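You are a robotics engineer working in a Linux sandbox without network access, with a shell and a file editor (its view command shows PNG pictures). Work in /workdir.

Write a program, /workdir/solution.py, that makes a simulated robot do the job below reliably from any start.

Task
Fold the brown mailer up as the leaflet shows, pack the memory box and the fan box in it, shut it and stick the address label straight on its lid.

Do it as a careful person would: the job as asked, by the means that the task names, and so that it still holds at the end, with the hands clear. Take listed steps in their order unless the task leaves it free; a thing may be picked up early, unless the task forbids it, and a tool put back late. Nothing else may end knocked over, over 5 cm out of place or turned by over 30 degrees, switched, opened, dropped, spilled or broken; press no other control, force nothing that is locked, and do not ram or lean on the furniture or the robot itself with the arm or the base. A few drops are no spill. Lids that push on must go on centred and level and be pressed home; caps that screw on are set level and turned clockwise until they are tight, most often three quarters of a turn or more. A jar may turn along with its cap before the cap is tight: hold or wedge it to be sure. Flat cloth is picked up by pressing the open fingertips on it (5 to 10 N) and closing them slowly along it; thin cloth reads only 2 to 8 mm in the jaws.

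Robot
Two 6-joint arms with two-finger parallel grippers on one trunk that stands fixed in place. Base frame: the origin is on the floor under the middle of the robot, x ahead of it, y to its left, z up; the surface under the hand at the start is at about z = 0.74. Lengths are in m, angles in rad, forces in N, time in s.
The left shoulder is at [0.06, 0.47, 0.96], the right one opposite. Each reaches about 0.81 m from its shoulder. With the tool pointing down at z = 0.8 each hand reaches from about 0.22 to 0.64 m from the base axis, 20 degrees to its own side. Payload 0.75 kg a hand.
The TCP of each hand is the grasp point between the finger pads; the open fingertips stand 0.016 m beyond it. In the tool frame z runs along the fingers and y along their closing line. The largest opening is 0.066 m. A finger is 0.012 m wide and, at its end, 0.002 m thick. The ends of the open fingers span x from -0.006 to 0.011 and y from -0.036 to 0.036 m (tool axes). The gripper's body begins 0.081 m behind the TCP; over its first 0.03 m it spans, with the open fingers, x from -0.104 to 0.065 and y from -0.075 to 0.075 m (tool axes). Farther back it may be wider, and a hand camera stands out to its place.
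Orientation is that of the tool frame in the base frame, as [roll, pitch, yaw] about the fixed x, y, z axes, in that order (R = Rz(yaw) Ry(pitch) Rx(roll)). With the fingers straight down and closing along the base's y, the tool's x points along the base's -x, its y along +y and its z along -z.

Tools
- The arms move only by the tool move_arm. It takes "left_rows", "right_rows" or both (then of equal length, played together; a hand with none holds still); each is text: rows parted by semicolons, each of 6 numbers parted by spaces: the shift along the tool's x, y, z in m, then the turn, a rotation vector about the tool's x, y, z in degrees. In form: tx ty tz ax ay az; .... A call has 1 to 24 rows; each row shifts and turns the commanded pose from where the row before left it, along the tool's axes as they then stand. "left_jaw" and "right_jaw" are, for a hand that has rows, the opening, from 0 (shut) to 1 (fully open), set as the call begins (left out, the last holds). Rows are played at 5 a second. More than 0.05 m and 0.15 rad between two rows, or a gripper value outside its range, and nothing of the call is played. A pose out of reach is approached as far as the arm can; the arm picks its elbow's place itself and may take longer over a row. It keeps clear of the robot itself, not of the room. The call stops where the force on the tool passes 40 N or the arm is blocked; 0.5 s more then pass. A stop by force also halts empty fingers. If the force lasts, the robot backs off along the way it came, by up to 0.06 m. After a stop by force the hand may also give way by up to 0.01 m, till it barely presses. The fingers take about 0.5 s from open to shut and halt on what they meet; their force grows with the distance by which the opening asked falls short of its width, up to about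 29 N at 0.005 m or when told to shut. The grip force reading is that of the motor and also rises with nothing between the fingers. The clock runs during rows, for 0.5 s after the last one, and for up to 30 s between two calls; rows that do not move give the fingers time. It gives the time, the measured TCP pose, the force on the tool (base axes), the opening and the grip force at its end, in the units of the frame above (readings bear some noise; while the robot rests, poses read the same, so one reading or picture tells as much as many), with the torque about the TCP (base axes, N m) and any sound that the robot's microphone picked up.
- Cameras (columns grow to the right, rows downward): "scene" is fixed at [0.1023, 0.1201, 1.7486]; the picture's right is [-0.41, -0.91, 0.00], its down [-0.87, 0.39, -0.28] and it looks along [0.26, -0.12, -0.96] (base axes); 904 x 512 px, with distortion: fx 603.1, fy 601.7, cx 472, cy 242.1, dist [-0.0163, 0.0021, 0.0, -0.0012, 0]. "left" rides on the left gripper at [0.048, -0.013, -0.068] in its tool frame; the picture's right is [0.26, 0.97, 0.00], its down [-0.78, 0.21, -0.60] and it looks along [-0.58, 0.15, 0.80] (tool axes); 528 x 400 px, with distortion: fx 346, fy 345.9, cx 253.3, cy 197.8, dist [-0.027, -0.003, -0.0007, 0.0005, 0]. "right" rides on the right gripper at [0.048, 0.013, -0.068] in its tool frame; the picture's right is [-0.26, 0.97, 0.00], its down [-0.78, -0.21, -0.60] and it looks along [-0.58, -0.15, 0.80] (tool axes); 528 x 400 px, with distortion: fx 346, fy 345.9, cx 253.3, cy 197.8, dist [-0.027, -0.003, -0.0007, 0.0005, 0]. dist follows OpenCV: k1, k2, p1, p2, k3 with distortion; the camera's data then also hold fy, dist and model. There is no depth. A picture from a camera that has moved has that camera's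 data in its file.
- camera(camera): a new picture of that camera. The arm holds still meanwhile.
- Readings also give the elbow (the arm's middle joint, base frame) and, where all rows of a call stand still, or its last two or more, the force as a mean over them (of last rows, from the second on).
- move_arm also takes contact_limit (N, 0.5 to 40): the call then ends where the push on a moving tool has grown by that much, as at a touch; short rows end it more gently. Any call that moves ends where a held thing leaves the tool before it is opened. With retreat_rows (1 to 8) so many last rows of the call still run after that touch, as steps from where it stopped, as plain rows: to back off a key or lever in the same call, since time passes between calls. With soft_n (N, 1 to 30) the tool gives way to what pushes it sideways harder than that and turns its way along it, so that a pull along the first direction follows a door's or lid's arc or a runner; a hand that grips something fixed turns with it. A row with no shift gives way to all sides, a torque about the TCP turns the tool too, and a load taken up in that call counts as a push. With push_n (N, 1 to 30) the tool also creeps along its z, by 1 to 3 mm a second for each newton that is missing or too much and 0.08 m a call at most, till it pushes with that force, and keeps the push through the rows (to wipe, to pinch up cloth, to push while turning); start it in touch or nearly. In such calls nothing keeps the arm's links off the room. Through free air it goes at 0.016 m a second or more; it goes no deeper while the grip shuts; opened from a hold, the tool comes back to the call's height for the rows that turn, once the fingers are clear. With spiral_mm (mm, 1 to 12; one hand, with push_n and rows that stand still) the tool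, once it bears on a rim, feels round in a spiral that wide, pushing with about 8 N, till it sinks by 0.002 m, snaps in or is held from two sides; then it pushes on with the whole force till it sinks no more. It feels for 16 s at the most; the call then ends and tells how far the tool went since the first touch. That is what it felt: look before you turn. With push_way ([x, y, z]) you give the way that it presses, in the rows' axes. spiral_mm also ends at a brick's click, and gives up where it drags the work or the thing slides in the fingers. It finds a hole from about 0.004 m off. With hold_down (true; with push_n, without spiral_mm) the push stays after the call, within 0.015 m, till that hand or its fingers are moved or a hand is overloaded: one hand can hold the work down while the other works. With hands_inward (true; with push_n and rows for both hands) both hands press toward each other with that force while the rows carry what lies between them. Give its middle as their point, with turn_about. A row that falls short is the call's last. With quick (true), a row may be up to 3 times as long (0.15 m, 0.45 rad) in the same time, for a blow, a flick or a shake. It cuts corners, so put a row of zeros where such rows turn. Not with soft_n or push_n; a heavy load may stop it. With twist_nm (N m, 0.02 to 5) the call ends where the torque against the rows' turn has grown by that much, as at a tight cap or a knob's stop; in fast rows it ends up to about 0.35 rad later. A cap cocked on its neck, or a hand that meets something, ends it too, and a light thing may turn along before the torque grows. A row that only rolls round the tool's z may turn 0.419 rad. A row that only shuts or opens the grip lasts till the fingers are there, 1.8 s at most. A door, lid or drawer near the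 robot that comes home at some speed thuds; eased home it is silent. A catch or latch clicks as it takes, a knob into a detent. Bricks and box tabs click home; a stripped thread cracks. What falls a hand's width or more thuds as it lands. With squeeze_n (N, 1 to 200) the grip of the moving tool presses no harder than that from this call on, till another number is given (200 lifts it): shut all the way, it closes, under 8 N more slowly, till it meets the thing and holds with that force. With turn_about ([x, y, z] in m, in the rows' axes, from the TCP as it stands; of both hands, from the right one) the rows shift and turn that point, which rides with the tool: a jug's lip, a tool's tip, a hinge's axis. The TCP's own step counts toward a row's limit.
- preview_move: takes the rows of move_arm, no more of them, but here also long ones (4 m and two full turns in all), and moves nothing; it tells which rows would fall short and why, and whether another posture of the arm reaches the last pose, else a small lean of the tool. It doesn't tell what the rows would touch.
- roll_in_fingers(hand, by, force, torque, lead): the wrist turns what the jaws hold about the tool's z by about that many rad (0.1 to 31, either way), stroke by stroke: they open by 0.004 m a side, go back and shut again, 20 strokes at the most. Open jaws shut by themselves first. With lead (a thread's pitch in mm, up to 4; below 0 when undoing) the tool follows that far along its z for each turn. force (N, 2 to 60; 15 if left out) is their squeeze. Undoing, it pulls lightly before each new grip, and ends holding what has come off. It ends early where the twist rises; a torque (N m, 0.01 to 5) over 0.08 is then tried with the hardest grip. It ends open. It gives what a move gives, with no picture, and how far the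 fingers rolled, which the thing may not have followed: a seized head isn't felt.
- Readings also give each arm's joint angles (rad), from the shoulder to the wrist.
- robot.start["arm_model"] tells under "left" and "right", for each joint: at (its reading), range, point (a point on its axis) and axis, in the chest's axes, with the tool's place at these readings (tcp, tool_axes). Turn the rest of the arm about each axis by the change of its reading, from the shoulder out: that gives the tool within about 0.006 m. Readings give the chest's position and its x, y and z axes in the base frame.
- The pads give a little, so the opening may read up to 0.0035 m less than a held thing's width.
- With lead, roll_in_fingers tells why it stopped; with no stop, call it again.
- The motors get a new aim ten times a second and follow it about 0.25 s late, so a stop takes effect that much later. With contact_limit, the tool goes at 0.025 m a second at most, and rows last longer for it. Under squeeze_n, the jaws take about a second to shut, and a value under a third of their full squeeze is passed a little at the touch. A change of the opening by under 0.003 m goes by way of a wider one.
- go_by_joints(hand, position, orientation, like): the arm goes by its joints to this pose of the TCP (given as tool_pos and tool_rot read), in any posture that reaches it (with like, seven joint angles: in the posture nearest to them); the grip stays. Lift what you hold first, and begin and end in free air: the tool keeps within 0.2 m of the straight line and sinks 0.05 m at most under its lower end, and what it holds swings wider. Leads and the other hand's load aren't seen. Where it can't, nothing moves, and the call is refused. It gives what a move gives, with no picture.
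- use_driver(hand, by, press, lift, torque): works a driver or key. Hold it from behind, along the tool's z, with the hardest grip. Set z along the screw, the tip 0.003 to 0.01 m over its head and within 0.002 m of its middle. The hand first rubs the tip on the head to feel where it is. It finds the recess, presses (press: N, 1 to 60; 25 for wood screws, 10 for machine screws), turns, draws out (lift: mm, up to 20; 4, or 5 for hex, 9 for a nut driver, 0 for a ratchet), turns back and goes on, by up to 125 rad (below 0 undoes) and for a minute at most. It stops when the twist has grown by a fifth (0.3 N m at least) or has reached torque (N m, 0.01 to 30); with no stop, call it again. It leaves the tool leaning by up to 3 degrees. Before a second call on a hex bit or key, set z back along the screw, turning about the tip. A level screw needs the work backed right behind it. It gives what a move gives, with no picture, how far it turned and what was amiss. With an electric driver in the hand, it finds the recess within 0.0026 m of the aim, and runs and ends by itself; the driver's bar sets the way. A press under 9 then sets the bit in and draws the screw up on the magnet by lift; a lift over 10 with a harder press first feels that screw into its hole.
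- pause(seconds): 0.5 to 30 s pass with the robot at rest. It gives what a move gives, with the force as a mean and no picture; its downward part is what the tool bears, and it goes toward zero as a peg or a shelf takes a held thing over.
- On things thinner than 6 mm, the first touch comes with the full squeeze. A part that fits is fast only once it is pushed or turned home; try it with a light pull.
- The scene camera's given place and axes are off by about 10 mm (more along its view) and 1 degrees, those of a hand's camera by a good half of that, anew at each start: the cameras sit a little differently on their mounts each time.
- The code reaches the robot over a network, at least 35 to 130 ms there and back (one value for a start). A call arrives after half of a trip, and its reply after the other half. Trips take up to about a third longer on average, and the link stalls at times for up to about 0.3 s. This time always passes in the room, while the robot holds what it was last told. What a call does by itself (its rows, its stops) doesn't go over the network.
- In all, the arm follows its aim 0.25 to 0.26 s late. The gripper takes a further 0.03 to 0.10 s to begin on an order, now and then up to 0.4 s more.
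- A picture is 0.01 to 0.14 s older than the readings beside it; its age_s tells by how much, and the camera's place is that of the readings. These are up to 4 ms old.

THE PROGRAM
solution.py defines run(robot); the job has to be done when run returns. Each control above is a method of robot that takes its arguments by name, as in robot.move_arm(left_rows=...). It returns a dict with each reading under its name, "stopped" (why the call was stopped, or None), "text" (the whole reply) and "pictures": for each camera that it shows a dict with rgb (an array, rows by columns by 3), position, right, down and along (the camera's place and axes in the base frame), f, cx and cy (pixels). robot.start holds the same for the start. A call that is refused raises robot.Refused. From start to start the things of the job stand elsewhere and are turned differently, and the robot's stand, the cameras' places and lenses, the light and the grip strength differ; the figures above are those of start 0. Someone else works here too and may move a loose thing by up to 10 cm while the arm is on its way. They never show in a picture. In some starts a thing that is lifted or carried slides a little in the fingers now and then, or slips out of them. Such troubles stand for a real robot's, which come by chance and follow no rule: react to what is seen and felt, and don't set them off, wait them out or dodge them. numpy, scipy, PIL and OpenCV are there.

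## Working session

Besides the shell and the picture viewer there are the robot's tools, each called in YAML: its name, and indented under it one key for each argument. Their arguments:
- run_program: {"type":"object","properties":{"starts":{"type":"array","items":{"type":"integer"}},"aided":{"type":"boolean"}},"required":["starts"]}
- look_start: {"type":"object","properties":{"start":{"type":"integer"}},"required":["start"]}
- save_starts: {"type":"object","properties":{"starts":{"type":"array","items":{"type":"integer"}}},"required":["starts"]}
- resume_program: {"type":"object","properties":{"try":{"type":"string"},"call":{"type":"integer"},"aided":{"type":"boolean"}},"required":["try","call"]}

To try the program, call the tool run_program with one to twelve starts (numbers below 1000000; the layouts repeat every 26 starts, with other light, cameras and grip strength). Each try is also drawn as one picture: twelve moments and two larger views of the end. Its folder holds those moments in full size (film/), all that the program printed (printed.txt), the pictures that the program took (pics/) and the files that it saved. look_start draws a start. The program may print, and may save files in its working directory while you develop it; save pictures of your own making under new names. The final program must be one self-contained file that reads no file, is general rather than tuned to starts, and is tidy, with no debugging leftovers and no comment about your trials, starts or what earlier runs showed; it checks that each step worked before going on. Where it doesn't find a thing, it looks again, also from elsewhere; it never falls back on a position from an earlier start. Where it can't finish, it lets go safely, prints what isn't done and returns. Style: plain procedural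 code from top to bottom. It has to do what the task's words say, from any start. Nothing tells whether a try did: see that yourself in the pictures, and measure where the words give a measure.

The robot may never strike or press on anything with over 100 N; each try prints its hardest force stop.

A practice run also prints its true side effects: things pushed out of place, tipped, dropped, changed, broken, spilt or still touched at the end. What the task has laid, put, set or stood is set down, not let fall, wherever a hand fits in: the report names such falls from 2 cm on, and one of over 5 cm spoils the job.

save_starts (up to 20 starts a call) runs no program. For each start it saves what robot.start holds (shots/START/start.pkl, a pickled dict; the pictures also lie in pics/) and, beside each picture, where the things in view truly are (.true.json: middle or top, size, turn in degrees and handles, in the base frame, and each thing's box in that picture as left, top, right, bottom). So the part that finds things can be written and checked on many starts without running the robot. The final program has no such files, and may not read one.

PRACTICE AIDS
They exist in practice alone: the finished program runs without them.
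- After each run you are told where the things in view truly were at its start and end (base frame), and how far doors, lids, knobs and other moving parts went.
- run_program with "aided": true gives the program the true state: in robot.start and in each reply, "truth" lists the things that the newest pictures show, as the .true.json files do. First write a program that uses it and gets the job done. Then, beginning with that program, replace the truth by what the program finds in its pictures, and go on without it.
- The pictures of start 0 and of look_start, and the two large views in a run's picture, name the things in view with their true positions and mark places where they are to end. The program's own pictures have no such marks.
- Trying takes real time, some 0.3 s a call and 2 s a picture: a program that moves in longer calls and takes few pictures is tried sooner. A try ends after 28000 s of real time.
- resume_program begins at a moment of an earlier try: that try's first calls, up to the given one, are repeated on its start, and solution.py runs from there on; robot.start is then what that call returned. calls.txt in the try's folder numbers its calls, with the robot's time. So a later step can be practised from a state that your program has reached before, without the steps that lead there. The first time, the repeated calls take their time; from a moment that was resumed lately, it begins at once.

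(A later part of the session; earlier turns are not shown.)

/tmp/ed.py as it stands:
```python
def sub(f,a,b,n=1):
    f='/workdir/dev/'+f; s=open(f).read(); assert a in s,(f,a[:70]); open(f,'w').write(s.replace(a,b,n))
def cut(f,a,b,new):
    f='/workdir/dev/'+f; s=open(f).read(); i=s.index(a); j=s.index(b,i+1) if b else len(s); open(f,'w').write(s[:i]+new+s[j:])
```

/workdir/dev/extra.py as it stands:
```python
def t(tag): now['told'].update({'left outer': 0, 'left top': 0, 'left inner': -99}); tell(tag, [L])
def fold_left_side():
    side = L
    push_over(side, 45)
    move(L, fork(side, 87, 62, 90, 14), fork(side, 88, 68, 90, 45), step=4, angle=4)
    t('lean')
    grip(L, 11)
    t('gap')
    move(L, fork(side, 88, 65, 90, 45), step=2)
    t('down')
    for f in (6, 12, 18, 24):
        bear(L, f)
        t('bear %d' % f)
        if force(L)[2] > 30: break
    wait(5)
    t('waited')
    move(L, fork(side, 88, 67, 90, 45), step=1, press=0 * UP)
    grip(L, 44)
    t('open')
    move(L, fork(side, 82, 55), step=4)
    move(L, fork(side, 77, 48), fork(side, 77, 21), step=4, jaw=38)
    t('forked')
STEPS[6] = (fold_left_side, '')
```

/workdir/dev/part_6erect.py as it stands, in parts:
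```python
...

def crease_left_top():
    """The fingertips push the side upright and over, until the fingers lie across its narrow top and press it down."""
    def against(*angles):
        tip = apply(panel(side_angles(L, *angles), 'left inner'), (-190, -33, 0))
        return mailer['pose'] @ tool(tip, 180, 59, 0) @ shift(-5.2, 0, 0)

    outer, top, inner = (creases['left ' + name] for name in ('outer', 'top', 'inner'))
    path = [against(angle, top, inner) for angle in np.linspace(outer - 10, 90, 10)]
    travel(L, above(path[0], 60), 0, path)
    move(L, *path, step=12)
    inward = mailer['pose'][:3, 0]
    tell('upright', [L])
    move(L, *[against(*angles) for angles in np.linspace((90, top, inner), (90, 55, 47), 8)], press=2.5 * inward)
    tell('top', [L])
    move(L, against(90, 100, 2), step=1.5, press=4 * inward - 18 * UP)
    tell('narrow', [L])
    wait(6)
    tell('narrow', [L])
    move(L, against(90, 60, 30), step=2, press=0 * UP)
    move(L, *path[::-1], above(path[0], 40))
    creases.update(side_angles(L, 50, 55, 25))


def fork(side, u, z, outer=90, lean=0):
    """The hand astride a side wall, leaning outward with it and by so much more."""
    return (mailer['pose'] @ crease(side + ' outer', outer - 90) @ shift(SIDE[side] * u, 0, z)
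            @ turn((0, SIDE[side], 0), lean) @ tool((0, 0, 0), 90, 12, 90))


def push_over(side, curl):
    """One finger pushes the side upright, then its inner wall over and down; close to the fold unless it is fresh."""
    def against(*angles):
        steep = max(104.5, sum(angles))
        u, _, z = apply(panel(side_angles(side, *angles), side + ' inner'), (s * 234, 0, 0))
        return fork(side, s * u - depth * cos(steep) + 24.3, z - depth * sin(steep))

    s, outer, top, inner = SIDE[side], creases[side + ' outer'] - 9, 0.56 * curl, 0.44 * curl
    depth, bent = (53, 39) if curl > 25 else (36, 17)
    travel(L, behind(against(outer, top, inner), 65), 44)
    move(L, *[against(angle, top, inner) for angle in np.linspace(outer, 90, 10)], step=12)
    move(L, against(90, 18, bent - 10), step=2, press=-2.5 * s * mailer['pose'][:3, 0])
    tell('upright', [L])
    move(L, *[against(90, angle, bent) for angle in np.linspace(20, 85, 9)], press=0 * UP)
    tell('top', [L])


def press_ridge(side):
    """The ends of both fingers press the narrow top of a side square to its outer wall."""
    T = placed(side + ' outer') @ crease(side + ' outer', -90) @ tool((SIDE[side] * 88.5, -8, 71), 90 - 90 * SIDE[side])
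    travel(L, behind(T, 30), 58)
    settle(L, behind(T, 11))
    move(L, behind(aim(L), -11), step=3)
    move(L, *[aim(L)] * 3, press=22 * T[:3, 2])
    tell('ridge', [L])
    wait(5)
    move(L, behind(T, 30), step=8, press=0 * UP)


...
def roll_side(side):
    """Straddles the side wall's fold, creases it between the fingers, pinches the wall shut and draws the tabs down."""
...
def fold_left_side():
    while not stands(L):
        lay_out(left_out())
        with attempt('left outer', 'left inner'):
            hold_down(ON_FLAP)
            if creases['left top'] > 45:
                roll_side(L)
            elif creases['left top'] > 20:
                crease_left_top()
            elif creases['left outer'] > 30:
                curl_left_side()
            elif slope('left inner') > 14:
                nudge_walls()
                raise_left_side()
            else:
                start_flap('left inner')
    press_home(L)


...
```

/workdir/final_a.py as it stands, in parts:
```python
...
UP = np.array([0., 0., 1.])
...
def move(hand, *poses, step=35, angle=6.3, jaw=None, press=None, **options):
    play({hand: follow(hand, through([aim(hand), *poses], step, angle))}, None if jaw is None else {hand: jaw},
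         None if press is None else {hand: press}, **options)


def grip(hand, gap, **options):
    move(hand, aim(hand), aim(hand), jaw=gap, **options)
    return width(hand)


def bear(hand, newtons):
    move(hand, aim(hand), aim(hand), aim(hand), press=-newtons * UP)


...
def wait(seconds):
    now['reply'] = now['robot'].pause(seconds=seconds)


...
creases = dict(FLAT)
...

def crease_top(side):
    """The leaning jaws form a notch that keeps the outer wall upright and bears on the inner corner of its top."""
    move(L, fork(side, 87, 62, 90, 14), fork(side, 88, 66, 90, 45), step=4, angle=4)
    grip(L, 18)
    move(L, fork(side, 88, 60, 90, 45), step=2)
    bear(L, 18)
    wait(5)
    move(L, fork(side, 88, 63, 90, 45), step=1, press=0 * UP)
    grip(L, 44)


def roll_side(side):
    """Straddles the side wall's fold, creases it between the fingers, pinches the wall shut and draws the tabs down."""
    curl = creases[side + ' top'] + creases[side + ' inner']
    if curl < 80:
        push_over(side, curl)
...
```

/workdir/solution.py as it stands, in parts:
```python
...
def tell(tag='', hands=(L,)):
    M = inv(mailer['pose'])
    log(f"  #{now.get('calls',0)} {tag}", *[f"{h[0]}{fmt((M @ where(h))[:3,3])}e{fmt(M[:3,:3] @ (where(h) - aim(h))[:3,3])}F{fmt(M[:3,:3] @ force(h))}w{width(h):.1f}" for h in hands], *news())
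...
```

```bash
cd /workdir; rm dev/extra.py; cd dev; cat > _e.py <<'E'
from ed import *
f='part_6erect.py'
cut(f,'def crease_left_top():','def fork(side','')
sub(f,'''def press_ridge(side):''','''def crease_top(side):
    """One fingertip keeps the outer wall upright while the other bears on its narrow top, which gives only slowly."""
    move(L, fork(side, 87, 62, 90, 14), fork(side, 88, 68, 90, 45), step=4, angle=4)
    grip(L, 11.5)
    move(L, fork(side, 88, 65, 90, 45), step=1)
    for newtons in (18, 22):
        bear(L, newtons)
        tell('bear', [L])
        wait(6)
    tell('narrow', [L])
    move(L, fork(side, 88, 67, 90, 45), step=1, press=0 * UP)
    grip(L, 44)


def press_ridge(side):''')
sub(f,'''        push_over(side, curl)
    move(L, fork(side, 82, 55), step=4)''','''        push_over(side, curl)
        if curl > 25:
            crease_top(side)
    move(L, fork(side, 82, 55), step=4)''')
sub(f,'''            if creases['left top'] > 45:
                roll_side(L)
            elif creases['left top'] > 20:
                crease_left_top()
''','''            if creases['left top'] > 20:
                roll_side(L)
''')
E
python3 _e.py; cd ..; grep -n "def fold_left_side" -A16 final_a.py; dev/b fold_left_side 078_start213:at314 && python3 -m py_compile solution.py && echo ok; grep -n "def attempt" -B3 -A32 dev/part_3see.py dev/part_4find.py | cut -d- -f3-
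```

```text
1804:def fold_left_side():
1805-    while not stands(L):
1806-        lay_out(left_out())
1807-        with attempt('left outer', 'left inner'):
1808-            hold_down(ON_FLAP)
1809-            if creases['left top'] > 20:
1810-                roll_side(L)
1811-            elif creases['left outer'] > 30:
1812-                curl_left_side()
1813-            elif slope('left inner') > 14:
1814-                nudge_walls()
1815-                raise_left_side()
1816-            else:
1817-                start_flap('left inner')
1818-    press_home(L)
1819-
1820-
07:37:40
ok


@contextmanager
dev/part_3see.py:331:def attempt(*loose):
    """One try at something. If it goes wrong the hands back off. A look then tells what became of the named panels."""
    now['tries'] -= 1
    if now['tries'] < 0:
        raise Failed('it did not work in several tries')
    try:
        yield
    except Failed as trouble:
        print('Trying again:', trouble)
        back_off(L)
        if 'holding' not in now:
            back_off(R)
    if loose:
        look(*[name for name in loose if name != 'floor'])runs/078_start213/state_at314.pkl clock 660.5 ['313', '660.5', 's']
```

```bash
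cd /workdir; dev/b - && dev/m "2 5 23" F | tail -5 | cut -c1-200
```

```text
07:37:44
2  951/ 12 {sets: lm550,75,-60 lm355,120,-90 lm441,399,-71 rf370,30,90 lf441,399,-71 }
5  936/ 15 {drag: 30, l:push_round<fold_ear: {beyond: 0}, sets: rm310,30,90 lm441,399,-71 rf310,30,90 lf441,399,-71 , r:take_box<bring_box: {feeder: 2}}
23  898/ 13 {drag: 43, sets: lf441,399,-71 rm310,30,-90 lm441,399,-71 }
```

run_program:
  starts: [168,181,197,202,210,213,218,219,221,228,231,205]
  aided: true

```text
start 168: the program ran to its end; ended at 1644 s after 830 calls; force stops 0; side effects: none; picture: runs/085_start168/film.png
truly, at the start (base frame, m): brown mailer middle [0.314, 0.224, 0.741], turned -87.0 degrees; memory box middle [0.409, -0.04, 0.748], turned -161.0 degrees; brown mailer inside top [0.318, 0.224, 0.743], turned -87.0 degrees; fan box middle [0.406, -0.139, 0.751], turned -8.0 degrees; address label middle [0.331, -0.268, 0.815], turned -101.0 degrees; brown mailer right outer wall middle [0.321, 0.096, 0.741], turned to -0.0 degrees (shut 90.0, open 0.0); label feeder middle [0.356, -0.272, 0.777], turned -101.0 degrees; brown mailer right wall top middle [0.323, 0.059, 0.741], turned to 0.0 degrees (shut 90.0, open 0.0); brown mailer right front ear middle [0.231, 0.104, 0.741], turned to -0.0 degrees (shut 90.0, open 0.0); brown mailer right back ear middle [0.409, 0.114, 0.741], turned to 0.0 degrees (shut 90.0, open 0.0); brown mailer front wall middle [0.224, 0.219, 0.741], turned to -0.0 degrees (shut 90.0, open 0.0); brown mailer back wall middle [0.405, 0.229, 0.741], turned to -0.0 degrees (shut 90.0, open 0.0); brown mailer right inner wall middle [0.325, 0.022, 0.741], turned to 0.0 degrees (shut 90.0, open 0.0); brown mailer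 right lid wing middle [0.499, 0.126, 0.741], turned to 0.0 degrees (shut 90.0, open 0.0); brown mailer lid middle [0.493, 0.233, 0.741], turned to -0.0 degrees (shut 90.0, open 0.0); brown mailer left outer wall middle [0.307, 0.351, 0.741], turned to -0.0 degrees (shut 90.0, open 0.0)
truly, at the end (base frame, m): brown mailer middle [0.385, 0.169, 0.741], turned -71.0 degrees; address label middle [0.39, 0.148, 0.809], turned -70.0 degrees; brown mailer lid middle [0.386, 0.169, 0.807], turned to 91.9 degrees (shut 90.0, open 0.0); brown mailer right wall top middle [0.415, 0.084, 0.809], turned to 94.7 degrees (shut 90.0, open 0.0); label feeder middle [0.356, -0.272, 0.777], turned -101.0 degrees; brown mailer left wall top middle [0.356, 0.254, 0.809], turned to 92.2 degrees (shut 90.0, open 0.0); brown mailer right lid wing middle [0.413, 0.093, 0.782], turned to 92.5 degrees (shut 90.0, open 0.0); brown mailer back wall middle [0.438, 0.187, 0.776], turned to 90.5 degrees (shut 90.0, open 0.0); brown mailer right inner wall middle [0.413, 0.087, 0.775], turned to 84.7 degrees (shut 90.0, open 0.0); brown mailer right outer wall middle [0.416, 0.08, 0.776], turned to 89.6 degrees (shut 90.0, open 0.0); brown mailer right front ear middle [0.382, 0.073, 0.776], turned to 89.5 degrees (shut 90.0, open 0.0); brown mailer tuck flap middle [0.335, 0.151, 0.774], turned to 87.6 degrees (shut 90.0, open 0.0); brown mailer front wall middle [0.329, 0.15, 0.775], turned to 85.2 degrees (shut 90.0, open 0.0); brown mailer left lid wing middle [0.361, 0.245, 0.782], turned to 94.5 degrees (shut 90.0, open 0.0); brown mailer left inner wall middle [0.357, 0.251, 0.776], turned to 87.2 degrees (shut 90.0, open 0.0); brown mailer left outer wall middle [0.355, 0.257, 0.776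], turned to 89.6 degrees (shut 90.0, open 0.0)
truly, parts that move: brown mailer right outer wall turns from 90 (shut) to 0 (open) degrees: -0 at the start, -4.6 to 90.4 on the way, 89.6 at the end; brown mailer right wall top turns from 90 (shut) to 0 (open) degrees: 0 at the start, -0.5 to 99 on the way, 94.7 at the end; brown mailer right front ear turns from 90 (shut) to 0 (open) degrees: -0 at the start, -19.4 to 148.9 on the way, 89.5 at the end; brown mailer right back ear turns from 90 (shut) to 0 (open) degrees: 0 at the start, -19.8 to 142.4 on the way, 89.5 at the end; brown mailer front wall turns from 90 (shut) to 0 (open) degrees: -0 at the start, -0 to 145.1 on the way, 85.2 at the end; brown mailer back wall turns from 90 (shut) to 0 (open) degrees: -0 at the start, -0.1 to 150.9 on the way, 90.5 at the end; brown mailer right inner wall turns from 90 (shut) to 0 (open) degrees: 0 at the start, 0 to 110.9 on the way, 84.7 at the end; brown mailer right lid wing turns from 90 (shut) to 0 (open) degrees: 0 at the start, -1.4 to 158.5 on the way, 92.5 at the end

start 181: the program ran to its end; ended at 1570 s after 827 calls; force stops 0; side effects: none; picture: runs/085_start181/film.png
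truly, at the start (base frame, m): brown mailer middle [0.404, 0.244, 0.741], turned -95.0 degrees; memory box middle [0.479, -0.156, 0.748], turned 93.0 degrees; brown mailer inside top [0.408, 0.244, 0.743], turned -95.0 degrees; fan box middle [0.366, -0.147, 0.751], turned 158.0 degrees; address label middle [0.394, -0.305, 0.815], turned -93.0 degrees; brown mailer front wall middle [0.314, 0.251, 0.741], turned to 0.0 degrees (shut 90.0, open 0.0); brown mailer right front ear middle [0.306, 0.137, 0.741], turned to -0.0 degrees (shut 90.0, open 0.0); brown mailer right outer wall middle [0.393, 0.117, 0.741], turned to -0.0 degrees (shut 90.0, open 0.0); label feeder middle [0.42, -0.306, 0.777], turned -93.0 degrees; brown mailer back wall middle [0.494, 0.236, 0.741], turned to -0.0 degrees (shut 90.0, open 0.0); brown mailer right wall top middle [0.39, 0.08, 0.741], turned to 0.0 degrees (shut 90.0, open 0.0); brown mailer left front ear middle [0.325, 0.366, 0.741], turned to -0.0 degrees (shut 90.0, open 0.0); brown mailer right back ear middle [0.483, 0.122, 0.741], turned to 0.0 degrees (shut 90.0, open 0.0); brown mailer left outer wall middle [0.415, 0.371, 0.741], turned to -0.0 degrees (shut 90.0, open 0.0); brown mailer right inner wall middle [0.387, 0.043, 0.741], turned to 0.0 degrees (shut 90.0, open 0.0); brown mailer left back ear middle [0.502, 0.351, 0.741], turned to 0.0 degrees (shut 90.0, open 0.0)
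truly, at the end (base frame, m): address label middle [0.397, 0.157, 0.809], turned -73.0 degrees; brown mailer lid middle [0.395, 0.181, 0.807], turned to 93.2 degrees (shut 90.0, open 0.0); brown mailer left wall top middle [0.366, 0.267, 0.809], turned to 91.4 degrees (shut 90.0, open 0.0); brown mailer right wall top middle [0.419, 0.094, 0.809], turned to 94.7 degrees (shut 90.0, open 0.0); brown mailer front wall middle [0.336, 0.163, 0.775], turned to 85.2 degrees (shut 90.0, open 0.0); brown mailer tuck flap middle [0.342, 0.165, 0.774], turned to 86.1 degrees (shut 90.0, open 0.0); brown mailer left lid wing middle [0.372, 0.259, 0.782], turned to 92.8 degrees (shut 90.0, open 0.0); brown mailer right lid wing middle [0.42, 0.105, 0.782], turned to 93.9 degrees (shut 90.0, open 0.0); brown mailer left front ear middle [0.334, 0.256, 0.776], turned to 89.5 degrees (shut 90.0, open 0.0); brown mailer right front ear middle [0.386, 0.084, 0.776], turned to 89.5 degrees (shut 90.0, open 0.0); brown mailer back wall middle [0.447, 0.197, 0.776], turned to 89.2 degrees (shut 90.0, open 0.0); brown mailer left inner wall middle [0.367, 0.263, 0.776], turned to 88.0 degrees (shut 90.0, open 0.0); brown mailer right inner wall middle [0.418, 0.098, 0.775], turned to 84.7 degrees (shut 90.0, open 0.0); brown mailer left outer wall middle [0.365, 0.27, 0.776], turned to 89.6 degrees (shut 90.0, open 0.0); brown mailer right outer wall middle [0.42, 0.091, 0.776], turned to 89.6 degrees (shut 90.0, open 0.0); label feeder middle [0.42, -0.307, 0.777], turned -93.0 degrees
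truly, parts that move: brown mailer front wall turns from 90 (shut) to 0 (open) degrees: 0 at the start, 0 to 144.8 on the way, 85.2 at the end; brown mailer right front ear turns from 90 (shut) to 0 (open) degrees: -0 at the start, -18.6 to 146.7 on the way, 89.5 at the end; brown mailer right outer wall turns from 90 (shut) to 0 (open) degrees: -0 at the start, -1.4 to 90.4 on the way, 89.6 at the end; brown mailer back wall turns from 90 (shut) to 0 (open) degrees: -0 at the start, -0.1 to 145.3 on the way, 89.2 at the end; brown mailer right wall top turns from 90 (shut) to 0 (open) degrees: 0 at the start, -0.7 to 95 on the way, 94.7 at the end; brown mailer left front ear turns from 90 (shut) to 0 (open) degrees: -0 at the start, -18.6 to 137.1 on the way, 89.5 at the end; brown mailer right back ear turns from 90 (shut) to 0 (open) degrees: 0 at the start, -20.7 to 138.8 on the way, 89.5 at the end; brown mailer left outer wall turns from 90 (shut) to 0 (open) degrees: -0 at the start, -0.2 to 90.4 on the way, 89.6 at the end

start 197: the program ran to its end; ended at 1714 s after 868 calls; force stops 0; side effects: none; picture: runs/085_start197/film.png
truly, at the start (base frame, m): brown mailer middle [0.359, 0.376, 0.741], turned -85.0 degrees; memory box middle [0.349, 0.031, 0.748], turned 137.0 degrees; brown mailer inside top [0.363, 0.376, 0.743], turned -85.0 degrees; fan box middle [0.313, -0.13, 0.751], turned -176.0 degrees; address label middle [0.345, -0.279, 0.815], turned -94.0 degrees; brown mailer right inner wall middle [0.376, 0.175, 0.741], turned to 0.0 degrees (shut 90.0, open 0.0); mailer leaflet middle [0.57, -0.139, 0.873], turned -97.0 degrees; brown mailer right wall top middle [0.373, 0.212, 0.741], turned to 0.0 degrees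 (shut 90.0, open 0.0); brown mailer back wall middle [0.449, 0.383, 0.741], turned to -0.0 degrees (shut 90.0, open 0.0); brown mailer lid middle [0.538, 0.391, 0.741], turned to -0.0 degrees (shut 90.0, open 0.0); brown mailer right outer wall middle [0.37, 0.249, 0.741], turned to -0.0 degrees (shut 90.0, open 0.0); brown mailer left back ear middle [0.438, 0.498, 0.741], turned to 0.0 degrees (shut 90.0, open 0.0); brown mailer right front ear middle [0.28, 0.254, 0.741], turned to -0.0 degrees (shut 90.0, open 0.0); brown mailer left lid wing middle [0.529, 0.498, 0.741], turned to 0.0 degrees (shut 90.0, open 0.0); brown mailer right back ear middle [0.458, 0.269, 0.741], turned to 0.0 degrees (shut 90.0, open 0.0); brown mailer left outer wall middle [0.348, 0.503, 0.741], turned to -0.0 degrees (shut 90.0, open 0.0)
truly, at the end (base frame, m): address label middle [0.4, 0.146, 0.809], turned -71.0 degrees; brown mailer lid middle [0.398, 0.17, 0.807], turned to 94.4 degrees (shut 90.0, open 0.0); brown mailer right wall top middle [0.424, 0.083, 0.809], turned to 94.7 degrees (shut 90.0, open 0.0); label feeder middle [0.371, -0.28, 0.777], turned -94.0 degrees; brown mailer right lid wing middle [0.425, 0.095, 0.782], turned to 94.8 degrees (shut 90.0, open 0.0); brown mailer left wall top middle [0.365, 0.254, 0.809], turned to 93.0 degrees (shut 90.0, open 0.0); brown mailer right inner wall middle [0.423, 0.087, 0.775], turned to 84.7 degrees (shut 90.0, open 0.0); brown mailer tuck flap middle [0.345, 0.152, 0.774], turned to 84.8 degrees (shut 90.0, open 0.0); brown mailer right front ear middle [0.392, 0.072, 0.776], turned to 89.5 degrees (shut 90.0, open 0.0); brown mailer front wall middle [0.338, 0.149, 0.775], turned to 85.2 degrees (shut 90.0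, open 0.0); brown mailer right outer wall middle [0.425, 0.08, 0.776], turned to 89.6 degrees (shut 90.0, open 0.0); brown mailer back wall middle [0.449, 0.187, 0.776], turned to 88.0 degrees (shut 90.0, open 0.0); brown mailer left lid wing middle [0.373, 0.246, 0.782], turned to 94.5 degrees (shut 90.0, open 0.0); brown mailer left inner wall middle [0.366, 0.25, 0.776], turned to 86.4 degrees (shut 90.0, open 0.0); brown mailer left front ear middle [0.333, 0.243, 0.776], turned to 89.5 degrees (shut 90.0, open 0.0); brown mailer left outer wall middle [0.364, 0.257, 0.776], turned to 89.6 degrees (shut 90.0, open 0.0)
truly, parts that move: brown mailer right inner wall turns from 90 (shut) to 0 (open) degrees: 0 at the start, 0 to 109.2 on the way, 84.7 at the end; brown mailer right wall top turns from 90 (shut) to 0 (open) degrees: 0 at the start, -0.5 to 98.4 on the way, 94.7 at the end; brown mailer back wall turns from 90 (shut) to 0 (open) degrees: -0 at the start, -0.1 to 152 on the way, 88 at the end; brown mailer lid turns from 90 (shut) to 0 (open) degrees: -0 at the start, -3.2 to 94.6 on the way, 94.4 at the end; brown mailer right outer wall turns from 90 (shut) to 0 (open) degrees: -0 at the start, -0.9 to 90.4 on the way, 89.6 at the end; brown mailer left back ear turns from 90 (shut) to 0 (open) degrees: 0 at the start, -43.5 to 144.2 on the way, 89.5 at the end; brown mailer right front ear turns from 90 (shut) to 0 (open) degrees: -0 at the start, -21.3 to 149.2 on the way, 89.5 at the end; brown mailer left lid wing turns from 90 (shut) to 0 (open) degrees: 0 at the start, -0.9 to 161.3 on the way, 94.5 at the end

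start 202: the program ran to its end; ended at 1617 s after 836 calls; force stops 0; side effects: none; picture: runs/085_start202/film.png
truly, at the start (base frame, m): brown mailer middle [0.356, 0.236, 0.741], turned -77.0 degrees; memory box middle [0.28, -0.25, 0.748], turned -92.0 degrees; brown mailer inside top [0.36, 0.237, 0.743], turned -77.0 degrees; fan box middle [0.374, -0.142, 0.751], turned 2.0 degrees; address label middle [0.374, -0.315, 0.815], turned -100.0 degrees; label feeder middle [0.399, -0.32, 0.777], turned -100.0 degrees; mailer leaflet middle [0.594, -0.195, 0.873], turned -89.0 degrees; brown mailer right front ear middle [0.296, 0.104, 0.741], turned to -0.0 degrees (shut 90.0, open 0.0); brown mailer right outer wall middle [0.386, 0.112, 0.741], turned to -0.0 degrees (shut 90.0, open 0.0); brown mailer right wall top middle [0.394, 0.076, 0.741], turned to 0.0 degrees (shut 90.0, open 0.0); brown mailer right inner wall middle [0.403, 0.04, 0.741], turned to 0.0 degrees (shut 90.0, open 0.0); brown mailer front wall middle [0.269, 0.215, 0.741], turned to 0.0 degrees (shut 90.0, open 0.0); brown mailer right back ear middle [0.47, 0.144, 0.741], turned to 0.0 degrees (shut 90.0, open 0.0); brown mailer back wall middle [0.445, 0.257, 0.741], turned to -0.0 degrees (shut 90.0, open 0.0); brown mailer left front ear middle [0.243, 0.328, 0.741], turned to -0.0 degrees (shut 90.0, open 0.0); brown mailer right lid wing middle [0.556, 0.173, 0.741], turned to 0.0 degrees (shut 90.0, open 0.0)
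truly, at the end (base frame, m): brown mailer middle [0.389, 0.166, 0.741], turned -76.0 degrees; address label middle [0.391, 0.146, 0.809], turned -75.0 degrees; brown mailer lid middle [0.394, 0.168, 0.807], turned to 95.6 degrees (shut 90.0, open 0.0); brown mailer right wall top middle [0.411, 0.079, 0.809], turned to 92.9 degrees (shut 90.0, open 0.0); brown mailer left wall top middle [0.367, 0.254, 0.81], turned to 90.4 degrees (shut 90.0, open 0.0); brown mailer tuck flap middle [0.339, 0.154, 0.774], turned to 83.4 degrees (shut 90.0, open 0.0); brown mailer front wall middle [0.331, 0.152, 0.775], turned to 84.8 degrees (shut 90.0, open 0.0); brown mailer right lid wing middle [0.415, 0.09, 0.782], turned to 94.0 degrees (shut 90.0, open 0.0); brown mailer right front ear middle [0.377, 0.07, 0.776], turned to 89.5 degrees (shut 90.0, open 0.0); brown mailer right inner wall middle [0.41, 0.082, 0.776], turned to 86.5 degrees (shut 90.0, open 0.0); brown mailer right outer wall middle [0.411, 0.075, 0.776], turned to 89.6 degrees (shut 90.0, open 0.0); brown mailer back wall middle [0.446, 0.18, 0.776], turned to 86.8 degrees (shut 90.0, open 0.0); label feeder middle [0.399, -0.32, 0.777], turned -100.0 degrees; brown mailer left front ear middle [0.334, 0.245, 0.776], turned to 89.5 degrees (shut 90.0, open 0.0); brown mailer left inner wall middle [0.368, 0.25, 0.776], turned to 89.0 degrees (shut 90.0, open 0.0); brown mailer right back ear middle [0.443, 0.087, 0.776], turned to 89.5 degrees (shut 90.0, open 0.0)
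truly, parts that move: brown mailer right front ear turns from 90 (shut) to 0 (open) degrees: -0 at the start, -21.2 to 153.2 on the way, 89.5 at the end; brown mailer right outer wall turns from 90 (shut) to 0 (open) degrees: -0 at the start, -1.1 to 90.4 on the way, 89.6 at the end; brown mailer right wall top turns from 90 (shut) to 0 (open) degrees: 0 at the start, -0.6 to 93.9 on the way, 92.9 at the end; brown mailer right inner wall turns from 90 (shut) to 0 (open) degrees: 0 at the start, 0 to 111.7 on the way, 86.5 at the end; brown mailer front wall turns from 90 (shut) to 0 (open) degrees: 0 at the start, 0 to 145.8 on the way, 84.8 at the end; brown mailer right back ear turns from 90 (shut) to 0 (open) degrees: 0 at the start, -14 to 138.3 on the way, 89.5 at the end; brown mailer back wall turns from 90 (shut) to 0 (open) degrees: -0 at the start, -0.1 to 142.9 on the way, 86.8 at the end; brown mailer left front ear turns from 90 (shut) to 0 (open) degrees: -0 at the start, -21.2 to 139 on the way, 89.5 at the end

start 210: the program ran to its end; ended at 1854 s after 931 calls; force stops 0; side effects: none; picture: runs/085_start210/film.png
truly, at the start (base frame, m): brown mailer middle [0.467, 0.465, 0.741], turned -115.0 degrees; memory box middle [0.49, 0.183, 0.748], turned 59.0 degrees; brown mailer inside top [0.471, 0.463, 0.743], turned -115.0 degrees; fan box middle [0.455, 0.036, 0.751], turned 28.0 degrees; address label middle [0.409, -0.125, 0.815], turned -90.0 degrees; brown mailer right front ear middle [0.338, 0.398, 0.741], turned to -0.0 degrees (shut 90.0, open 0.0); label feeder middle [0.435, -0.125, 0.777], turned -90.0 degrees; brown mailer right wall top middle [0.398, 0.315, 0.741], turned to 0.0 degrees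 (shut 90.0, open 0.0); brown mailer right outer wall middle [0.414, 0.349, 0.741], turned to -0.0 degrees (shut 90.0, open 0.0); brown mailer right inner wall middle [0.382, 0.282, 0.741], turned to 0.0 degrees (shut 90.0, open 0.0); brown mailer front wall middle [0.385, 0.503, 0.741], turned to 0.0 degrees (shut 90.0, open 0.0); brown mailer right back ear middle [0.5, 0.323, 0.741], turned to 0.0 degrees (shut 90.0, open 0.0); brown mailer back wall middle [0.549, 0.426, 0.741], turned to -0.0 degrees (shut 90.0, open 0.0); brown mailer left front ear middle [0.435, 0.607, 0.741], turned to -0.0 degrees (shut 90.0, open 0.0); brown mailer right lid wing middle [0.585, 0.292, 0.741], turned to 0.0 degrees (shut 90.0, open 0.0); brown mailer left outer wall middle [0.521, 0.58, 0.741], turned to -0.0 degrees (shut 90.0, open 0.0)
truly, at the end (base frame, m): address label middle [0.4, 0.162, 0.809], turned -80.0 degrees; brown mailer lid middle [0.395, 0.183, 0.807], turned to 91.4 degrees (shut 90.0, open 0.0); brown mailer right wall top middle [0.408, 0.093, 0.809], turned to 93.7 degrees (shut 90.0, open 0.0); brown mailer right lid wing middle [0.408, 0.104, 0.782], turned to 94.4 degrees (shut 90.0, open 0.0); brown mailer front wall middle [0.336, 0.174, 0.775], turned to 85.3 degrees (shut 90.0, open 0.0); brown mailer tuck flap middle [0.341, 0.175, 0.774], turned to 88.1 degrees (shut 90.0, open 0.0); brown mailer right front ear middle [0.374, 0.088, 0.776], turned to 89.5 degrees (shut 90.0, open 0.0); brown mailer right inner wall middle [0.407, 0.097, 0.776], turned to 85.7 degrees (shut 90.0, open 0.0); brown mailer left wall top middle [0.381, 0.272, 0.809], turned to 92.3 degrees (shut 90.0, open 0.0); brown mailer right outer wall middle [0.409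, 0.09, 0.776], turned to 89.6 degrees (shut 90.0, open 0.0); brown mailer back wall middle [0.45, 0.191, 0.776], turned to 91.0 degrees (shut 90.0, open 0.0); brown mailer left lid wing middle [0.384, 0.262, 0.782], turned to 94.9 degrees (shut 90.0, open 0.0); brown mailer left front ear middle [0.348, 0.267, 0.776], turned to 89.5 degrees (shut 90.0, open 0.0); brown mailer left inner wall middle [0.382, 0.268, 0.776], turned to 87.1 degrees (shut 90.0, open 0.0); brown mailer left outer wall middle [0.381, 0.275, 0.776], turned to 89.6 degrees (shut 90.0, open 0.0); label feeder middle [0.435, -0.125, 0.777], turned -90.0 degrees
truly, parts that move: brown mailer right front ear turns from 90 (shut) to 0 (open) degrees: -0 at the start, -22 to 151 on the way, 89.5 at the end; brown mailer right wall top turns from 90 (shut) to 0 (open) degrees: 0 at the start, -0.6 to 98.8 on the way, 93.7 at the end; brown mailer right outer wall turns from 90 (shut) to 0 (open) degrees: -0 at the start, -1.2 to 90.4 on the way, 89.6 at the end; brown mailer right inner wall turns from 90 (shut) to 0 (open) degrees: 0 at the start, 0 to 112.4 on the way, 85.7 at the end; brown mailer front wall turns from 90 (shut) to 0 (open) degrees: 0 at the start, 0 to 146.1 on the way, 85.3 at the end; brown mailer right back ear turns from 90 (shut) to 0 (open) degrees: 0 at the start, -35.3 to 144.5 on the way, 89.5 at the end; brown mailer back wall turns from 90 (shut) to 0 (open) degrees: -0 at the start, -0.1 to 149.9 on the way, 91 at the end; brown mailer left front ear turns from 90 (shut) to 0 (open) degrees: -0 at the start, -22 to 140.4 on the way, 89.5 at the end

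start 213: the program ran to its end; ended at 1621 s after 850 calls; force stops 0; side effects: none; picture: runs/085_start213/film.png
truly, at the start (base frame, m): brown mailer middle [0.384, 0.199, 0.741], turned -90.0 degrees; memory box middle [0.37, -0.095, 0.748], turned 172.0 degrees; brown mailer inside top [0.388, 0.199, 0.743], turned -90.0 degrees; fan box middle [0.366, -0.207, 0.751], turned -177.0 degrees; address label middle [0.323, -0.324, 0.815], turned -87.0 degrees; mailer leaflet middle [0.572, -0.164, 0.873], turned -92.0 degrees; label feeder middle [0.349, -0.323, 0.777], turned -87.0 degrees; brown mailer right inner wall middle [0.384, -0.003, 0.741], turned to 0.0 degrees (shut 90.0, open 0.0); brown mailer right front ear middle [0.295, 0.084, 0.741], turned to -0.0 degrees (shut 90.0, open 0.0); brown mailer right wall top middle [0.384, 0.034, 0.741], turned to 0.0 degrees (shut 90.0, open 0.0); brown mailer front wall middle [0.294, 0.199, 0.741], turned to 0.0 degrees (shut 90.0, open 0.0); brown mailer right outer wall middle [0.384, 0.071, 0.741], turned to -0.0 degrees (shut 90.0, open 0.0); brown mailer right back ear middle [0.473, 0.084, 0.741], turned to 0.0 degrees (shut 90.0, open 0.0); brown mailer left front ear middle [0.295, 0.314, 0.741], turned to -0.0 degrees (shut 90.0, open 0.0); brown mailer back wall middle [0.475, 0.199, 0.741], turned to -0.0 degrees (shut 90.0, open 0.0); brown mailer left outer wall middle [0.384, 0.326, 0.741], turned to -0.0 degrees (shut 90.0, open 0.0)
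truly, at the end (base frame, m): address label middle [0.39, 0.15, 0.809], turned -73.0 degrees; brown mailer lid middle [0.388, 0.17, 0.807], turned to 94.6 degrees (shut 90.0, open 0.0); label feeder middle [0.349, -0.323, 0.777], turned -87.0 degrees; brown mailer right wall top middle [0.41, 0.082, 0.809], turned to 94.6 degrees (shut 90.0, open 0.0); brown mailer left wall top middle [0.359, 0.255, 0.809], turned to 92.9 degrees (shut 90.0, open 0.0); brown mailer right lid wing middle [0.412, 0.094, 0.782], turned to 94.3 degrees (shut 90.0, open 0.0); brown mailer back wall middle [0.44, 0.185, 0.776], turned to 87.8 degrees (shut 90.0, open 0.0); brown mailer right inner wall middle [0.409, 0.086, 0.776], turned to 84.8 degrees (shut 90.0, open 0.0); brown mailer tuck flap middle [0.334, 0.154, 0.774], turned to 84.6 degrees (shut 90.0, open 0.0); brown mailer right outer wall middle [0.411, 0.079, 0.776], turned to 89.6 degrees (shut 90.0, open 0.0); brown mailer right back ear middle [0.441, 0.092, 0.775], turned to 89.5 degrees (shut 90.0, open 0.0); brown mailer front wall middle [0.327, 0.152, 0.775], turned to 85.2 degrees (shut 90.0, open 0.0); brown mailer right front ear middle [0.377, 0.073, 0.776], turned to 89.5 degrees (shut 90.0, open 0.0); brown mailer left inner wall middle [0.36, 0.252, 0.776], turned to 86.5 degrees (shut 90.0, open 0.0); brown mailer left outer wall middle [0.358, 0.259, 0.776], turned to 89.6 degrees (shut 90.0, open 0.0); brown mailer left front ear middle [0.326, 0.246, 0.776], turned to 89.5 degrees (shut 90.0, open 0.0)
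truly, parts that move: brown mailer right inner wall turns from 90 (shut) to 0 (open) degrees: 0 at the start, 0 to 110.8 on the way, 84.8 at the end; brown mailer right front ear turns from 90 (shut) to 0 (open) degrees: -0 at the start, -18.2 to 147.6 on the way, 89.5 at the end; brown mailer right wall top turns from 90 (shut) to 0 (open) degrees: 0 at the start, -0.6 to 95.9 on the way, 94.6 at the end; brown mailer front wall turns from 90 (shut) to 0 (open) degrees: 0 at the start, 0 to 144.6 on the way, 85.2 at the end; brown mailer right outer wall turns from 90 (shut) to 0 (open) degrees: -0 at the start, -1 to 90.4 on the way, 89.6 at the end; brown mailer right back ear turns from 90 (shut) to 0 (open) degrees: 0 at the start, -8.5 to 143.6 on the way, 89.5 at the end; brown mailer left front ear turns from 90 (shut) to 0 (open) degrees: -0 at the start, -18.2 to 140.3 on the way, 89.5 at the end; brown mailer back wall turns from 90 (shut) to 0 (open) degrees: -0 at the start, -0.1 to 145.2 on the way, 87.8 at the end

start 218: the program ran to its end; ended at 1567 s after 818 calls; force stops 0; side effects: none; picture: runs/085_start218/film.png
truly, at the start (base frame, m): brown mailer middle [0.4, 0.376, 0.741], turned -106.0 degrees; memory box middle [0.443, 0.029, 0.748], turned 96.0 degrees; brown mailer inside top [0.404, 0.375, 0.743], turned -106.0 degrees; fan box middle [0.33, 0.029, 0.751], turned 84.0 degrees; address label middle [0.406, -0.157, 0.815], turned -91.0 degrees; brown mailer front wall middle [0.313, 0.401, 0.741], turned to 0.0 degrees (shut 90.0, open 0.0); brown mailer left front ear middle [0.346, 0.512, 0.741], turned to -0.0 degrees (shut 90.0, open 0.0); brown mailer left outer wall middle [0.435, 0.499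, 0.741], turned to -0.0 degrees (shut 90.0, open 0.0); brown mailer left wall top middle [0.445, 0.535, 0.741], turned to 0.0 degrees (shut 90.0, open 0.0); brown mailer back wall middle [0.487, 0.352, 0.741], turned to -0.0 degrees (shut 90.0, open 0.0); brown mailer left back ear middle [0.517, 0.463, 0.741], turned to 0.0 degrees (shut 90.0, open 0.0); brown mailer right front ear middle [0.283, 0.29, 0.741], turned to -0.0 degrees (shut 90.0, open 0.0); brown mailer left inner wall middle [0.455, 0.57, 0.741], turned to 0.0 degrees (shut 90.0, open 0.0); label feeder middle [0.432, -0.158, 0.777], turned -91.0 degrees; brown mailer right outer wall middle [0.365, 0.254, 0.741], turned to -0.0 degrees (shut 90.0, open 0.0); brown mailer right back ear middle [0.454, 0.241, 0.741], turned to 0.0 degrees (shut 90.0, open 0.0)
truly, at the end (base frame, m): address label middle [0.387, 0.153, 0.809], turned -73.0 degrees; brown mailer lid middle [0.383, 0.174, 0.807], turned to 91.3 degrees (shut 90.0, open 0.0); brown mailer right wall top middle [0.408, 0.088, 0.809], turned to 93.4 degrees (shut 90.0, open 0.0); brown mailer front wall middle [0.325, 0.158, 0.775], turned to 85.0 degrees (shut 90.0, open 0.0); brown mailer tuck flap middle [0.331, 0.159, 0.774], turned to 88.2 degrees (shut 90.0, open 0.0); brown mailer left wall top middle [0.357, 0.261, 0.809], turned to 92.9 degrees (shut 90.0, open 0.0); brown mailer right lid wing middle [0.406, 0.097, 0.782], turned to 92.3 degrees (shut 90.0, open 0.0); brown mailer right front ear middle [0.375, 0.078, 0.776], turned to 89.5 degrees (shut 90.0, open 0.0); brown mailer right inner wall middle [0.407, 0.091, 0.776], turned to 86.0 degrees (shut 90.0, open 0.0); brown mailer right outer wall middle [0.409, 0.084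, 0.776], turned to 89.6 degrees (shut 90.0, open 0.0); brown mailer back wall middle [0.436, 0.19, 0.776], turned to 91.1 degrees (shut 90.0, open 0.0); brown mailer left lid wing middle [0.362, 0.251, 0.782], turned to 94.5 degrees (shut 90.0, open 0.0); brown mailer left inner wall middle [0.359, 0.257, 0.776], turned to 86.5 degrees (shut 90.0, open 0.0); brown mailer left outer wall middle [0.357, 0.264, 0.776], turned to 89.6 degrees (shut 90.0, open 0.0); label feeder middle [0.432, -0.157, 0.777], turned -91.0 degrees; mailer leaflet middle [0.613, -0.067, 0.873], turned -88.0 degrees
truly, parts that move: brown mailer front wall turns from 90 (shut) to 0 (open) degrees: 0 at the start, 0 to 145.5 on the way, 85 at the end; brown mailer left front ear turns from 90 (shut) to 0 (open) degrees: -0 at the start, -20.5 to 140.2 on the way, 89.5 at the end; brown mailer left outer wall turns from 90 (shut) to 0 (open) degrees: -0 at the start, -0.1 to 90.5 on the way, 89.6 at the end; brown mailer left wall top turns from 90 (shut) to 0 (open) degrees: 0 at the start, -0.9 to 96.8 on the way, 92.9 at the end; brown mailer back wall turns from 90 (shut) to 0 (open) degrees: -0 at the start, -0.1 to 144.1 on the way, 91.1 at the end; brown mailer left back ear turns from 90 (shut) to 0 (open) degrees: 0 at the start, -17.6 to 144.5 on the way, 89.5 at the end; brown mailer right front ear turns from 90 (shut) to 0 (open) degrees: -0 at the start, -20.5 to 151.5 on the way, 89.5 at the end; brown mailer left inner wall turns from 90 (shut) to 0 (open) degrees: 0 at the start, 0 to 109.3 on the way, 86.5 at the end

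start 219: the program ran to its end; ended at 1550 s after 795 calls; force stops 0; side effects: none; picture: runs/085_start219/film.png
truly, at the start (base frame, m): brown mailer middle [0.388, 0.398, 0.741], turned -84.0 degrees; memory box middle [0.396, 0.076, 0.748], turned -2.0 degrees; brown mailer inside top [0.392, 0.399, 0.743], turned -84.0 degrees; fan box middle [0.319, -0.003, 0.751], turned -7.0 degrees; address label middle [0.411, -0.163, 0.815], turned -78.0 degrees; brown mailer right inner wall middle [0.409, 0.198, 0.741], turned to 0.0 degrees (shut 90.0, open 0.0); brown mailer left outer wall middle [0.376, 0.525, 0.741], turned to -0.0 degrees (shut 90.0, open 0.0); brown mailer left front ear middle [0.288, 0.504, 0.741], turned to -0.0 degrees (shut 90.0, open 0.0); label feeder middle [0.436, -0.158, 0.777], turned -78.0 degrees; brown mailer front wall middle [0.299, 0.389, 0.741], turned to 0.0 degrees (shut 90.0, open 0.0); brown mailer left wall top middle [0.372, 0.562, 0.741], turned to 0.0 degrees (shut 90.0, open 0.0); brown mailer right wall top middle [0.405, 0.234, 0.741], turned to 0.0 degrees (shut 90.0, open 0.0); brown mailer left inner wall middle [0.368, 0.599, 0.741], turned to 0.0 degrees (shut 90.0, open 0.0); brown mailer left back ear middle [0.466, 0.522, 0.741], turned to 0.0 degrees (shut 90.0, open 0.0); brown mailer right front ear middle [0.311, 0.275, 0.741], turned to -0.0 degrees (shut 90.0, open 0.0); brown mailer back wall middle [0.479, 0.407, 0.741], turned to -0.0 degrees (shut 90.0, open 0.0)
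truly, at the end (base frame, m): brown mailer middle [0.38, 0.168, 0.741], turned -76.0 degrees; address label middle [0.385, 0.147, 0.809], turned -74.0 degrees; brown mailer lid middle [0.382, 0.169, 0.807], turned to 93.0 degrees (shut 90.0, open 0.0); brown mailer right wall top middle [0.402, 0.081, 0.809], turned to 94.6 degrees (shut 90.0, open 0.0); brown mailer left wall top middle [0.357, 0.255, 0.809], turned to 92.7 degrees (shut 90.0, open 0.0); brown mailer tuck flap middle [0.328, 0.155, 0.774], turned to 86.3 degrees (shut 90.0, open 0.0); brown mailer front wall middle [0.323, 0.153, 0.775], turned to 86.1 degrees (shut 90.0, open 0.0); brown mailer right lid wing middle [0.403, 0.091, 0.782], turned to 94.8 degrees (shut 90.0, open 0.0); brown mailer right inner wall middle [0.401, 0.084, 0.776], turned to 84.8 degrees (shut 90.0, open 0.0); brown mailer back wall middle [0.435, 0.182, 0.776], turned to 89.4 degrees (shut 90.0, open 0.0); brown mailer right front ear middle [0.37, 0.072, 0.776], turned to 89.5 degrees (shut 90.0, open 0.0); brown mailer left lid wing middle [0.363, 0.247, 0.782], turned to 93.9 degrees (shut 90.0, open 0.0); brown mailer right outer wall middle [0.403, 0.077, 0.776], turned to 89.6 degrees (shut 90.0, open 0.0); brown mailer left inner wall middle [0.358, 0.252, 0.776], turned to 86.7 degrees (shut 90.0, open 0.0); brown mailer left front ear middle [0.325, 0.247, 0.776], turned to 89.5 degrees (shut 90.0, open 0.0); brown mailer left outer wall middle [0.356, 0.259, 0.776], turned to 89.6 degrees (shut 90.0, open 0.0)
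truly, parts that move: brown mailer right inner wall turns from 90 (shut) to 0 (open) degrees: 0 at the start, 0 to 110.5 on the way, 84.8 at the end; brown mailer left outer wall turns from 90 (shut) to 0 (open) degrees: -0 at the start, -0.6 to 90.4 on the way, 89.6 at the end; brown mailer left front ear turns from 90 (shut) to 0 (open) degrees: -0 at the start, -25 to 138.2 on the way, 89.5 at the end; brown mailer front wall turns from 90 (shut) to 0 (open) degrees: 0 at the start, 0 to 147.2 on the way, 86.1 at the end; brown mailer left wall top turns from 90 (shut) to 0 (open) degrees: 0 at the start, -0.8 to 95.3 on the way, 92.7 at the end; brown mailer right wall top turns from 90 (shut) to 0 (open) degrees: 0 at the start, -0.6 to 95.9 on the way, 94.6 at the end; brown mailer left inner wall turns from 90 (shut) to 0 (open) degrees: 0 at the start, 0 to 109.4 on the way, 86.7 at the end; brown mailer left back ear turns from 90 (shut) to 0 (open) degrees: 0 at the start, -26.6 to 146.1 on the way, 89.5 at the end

start 221: the program ran to its end; ended at 1657 s after 867 calls; force stops 0; side effects: none; picture: runs/085_start221/film.png
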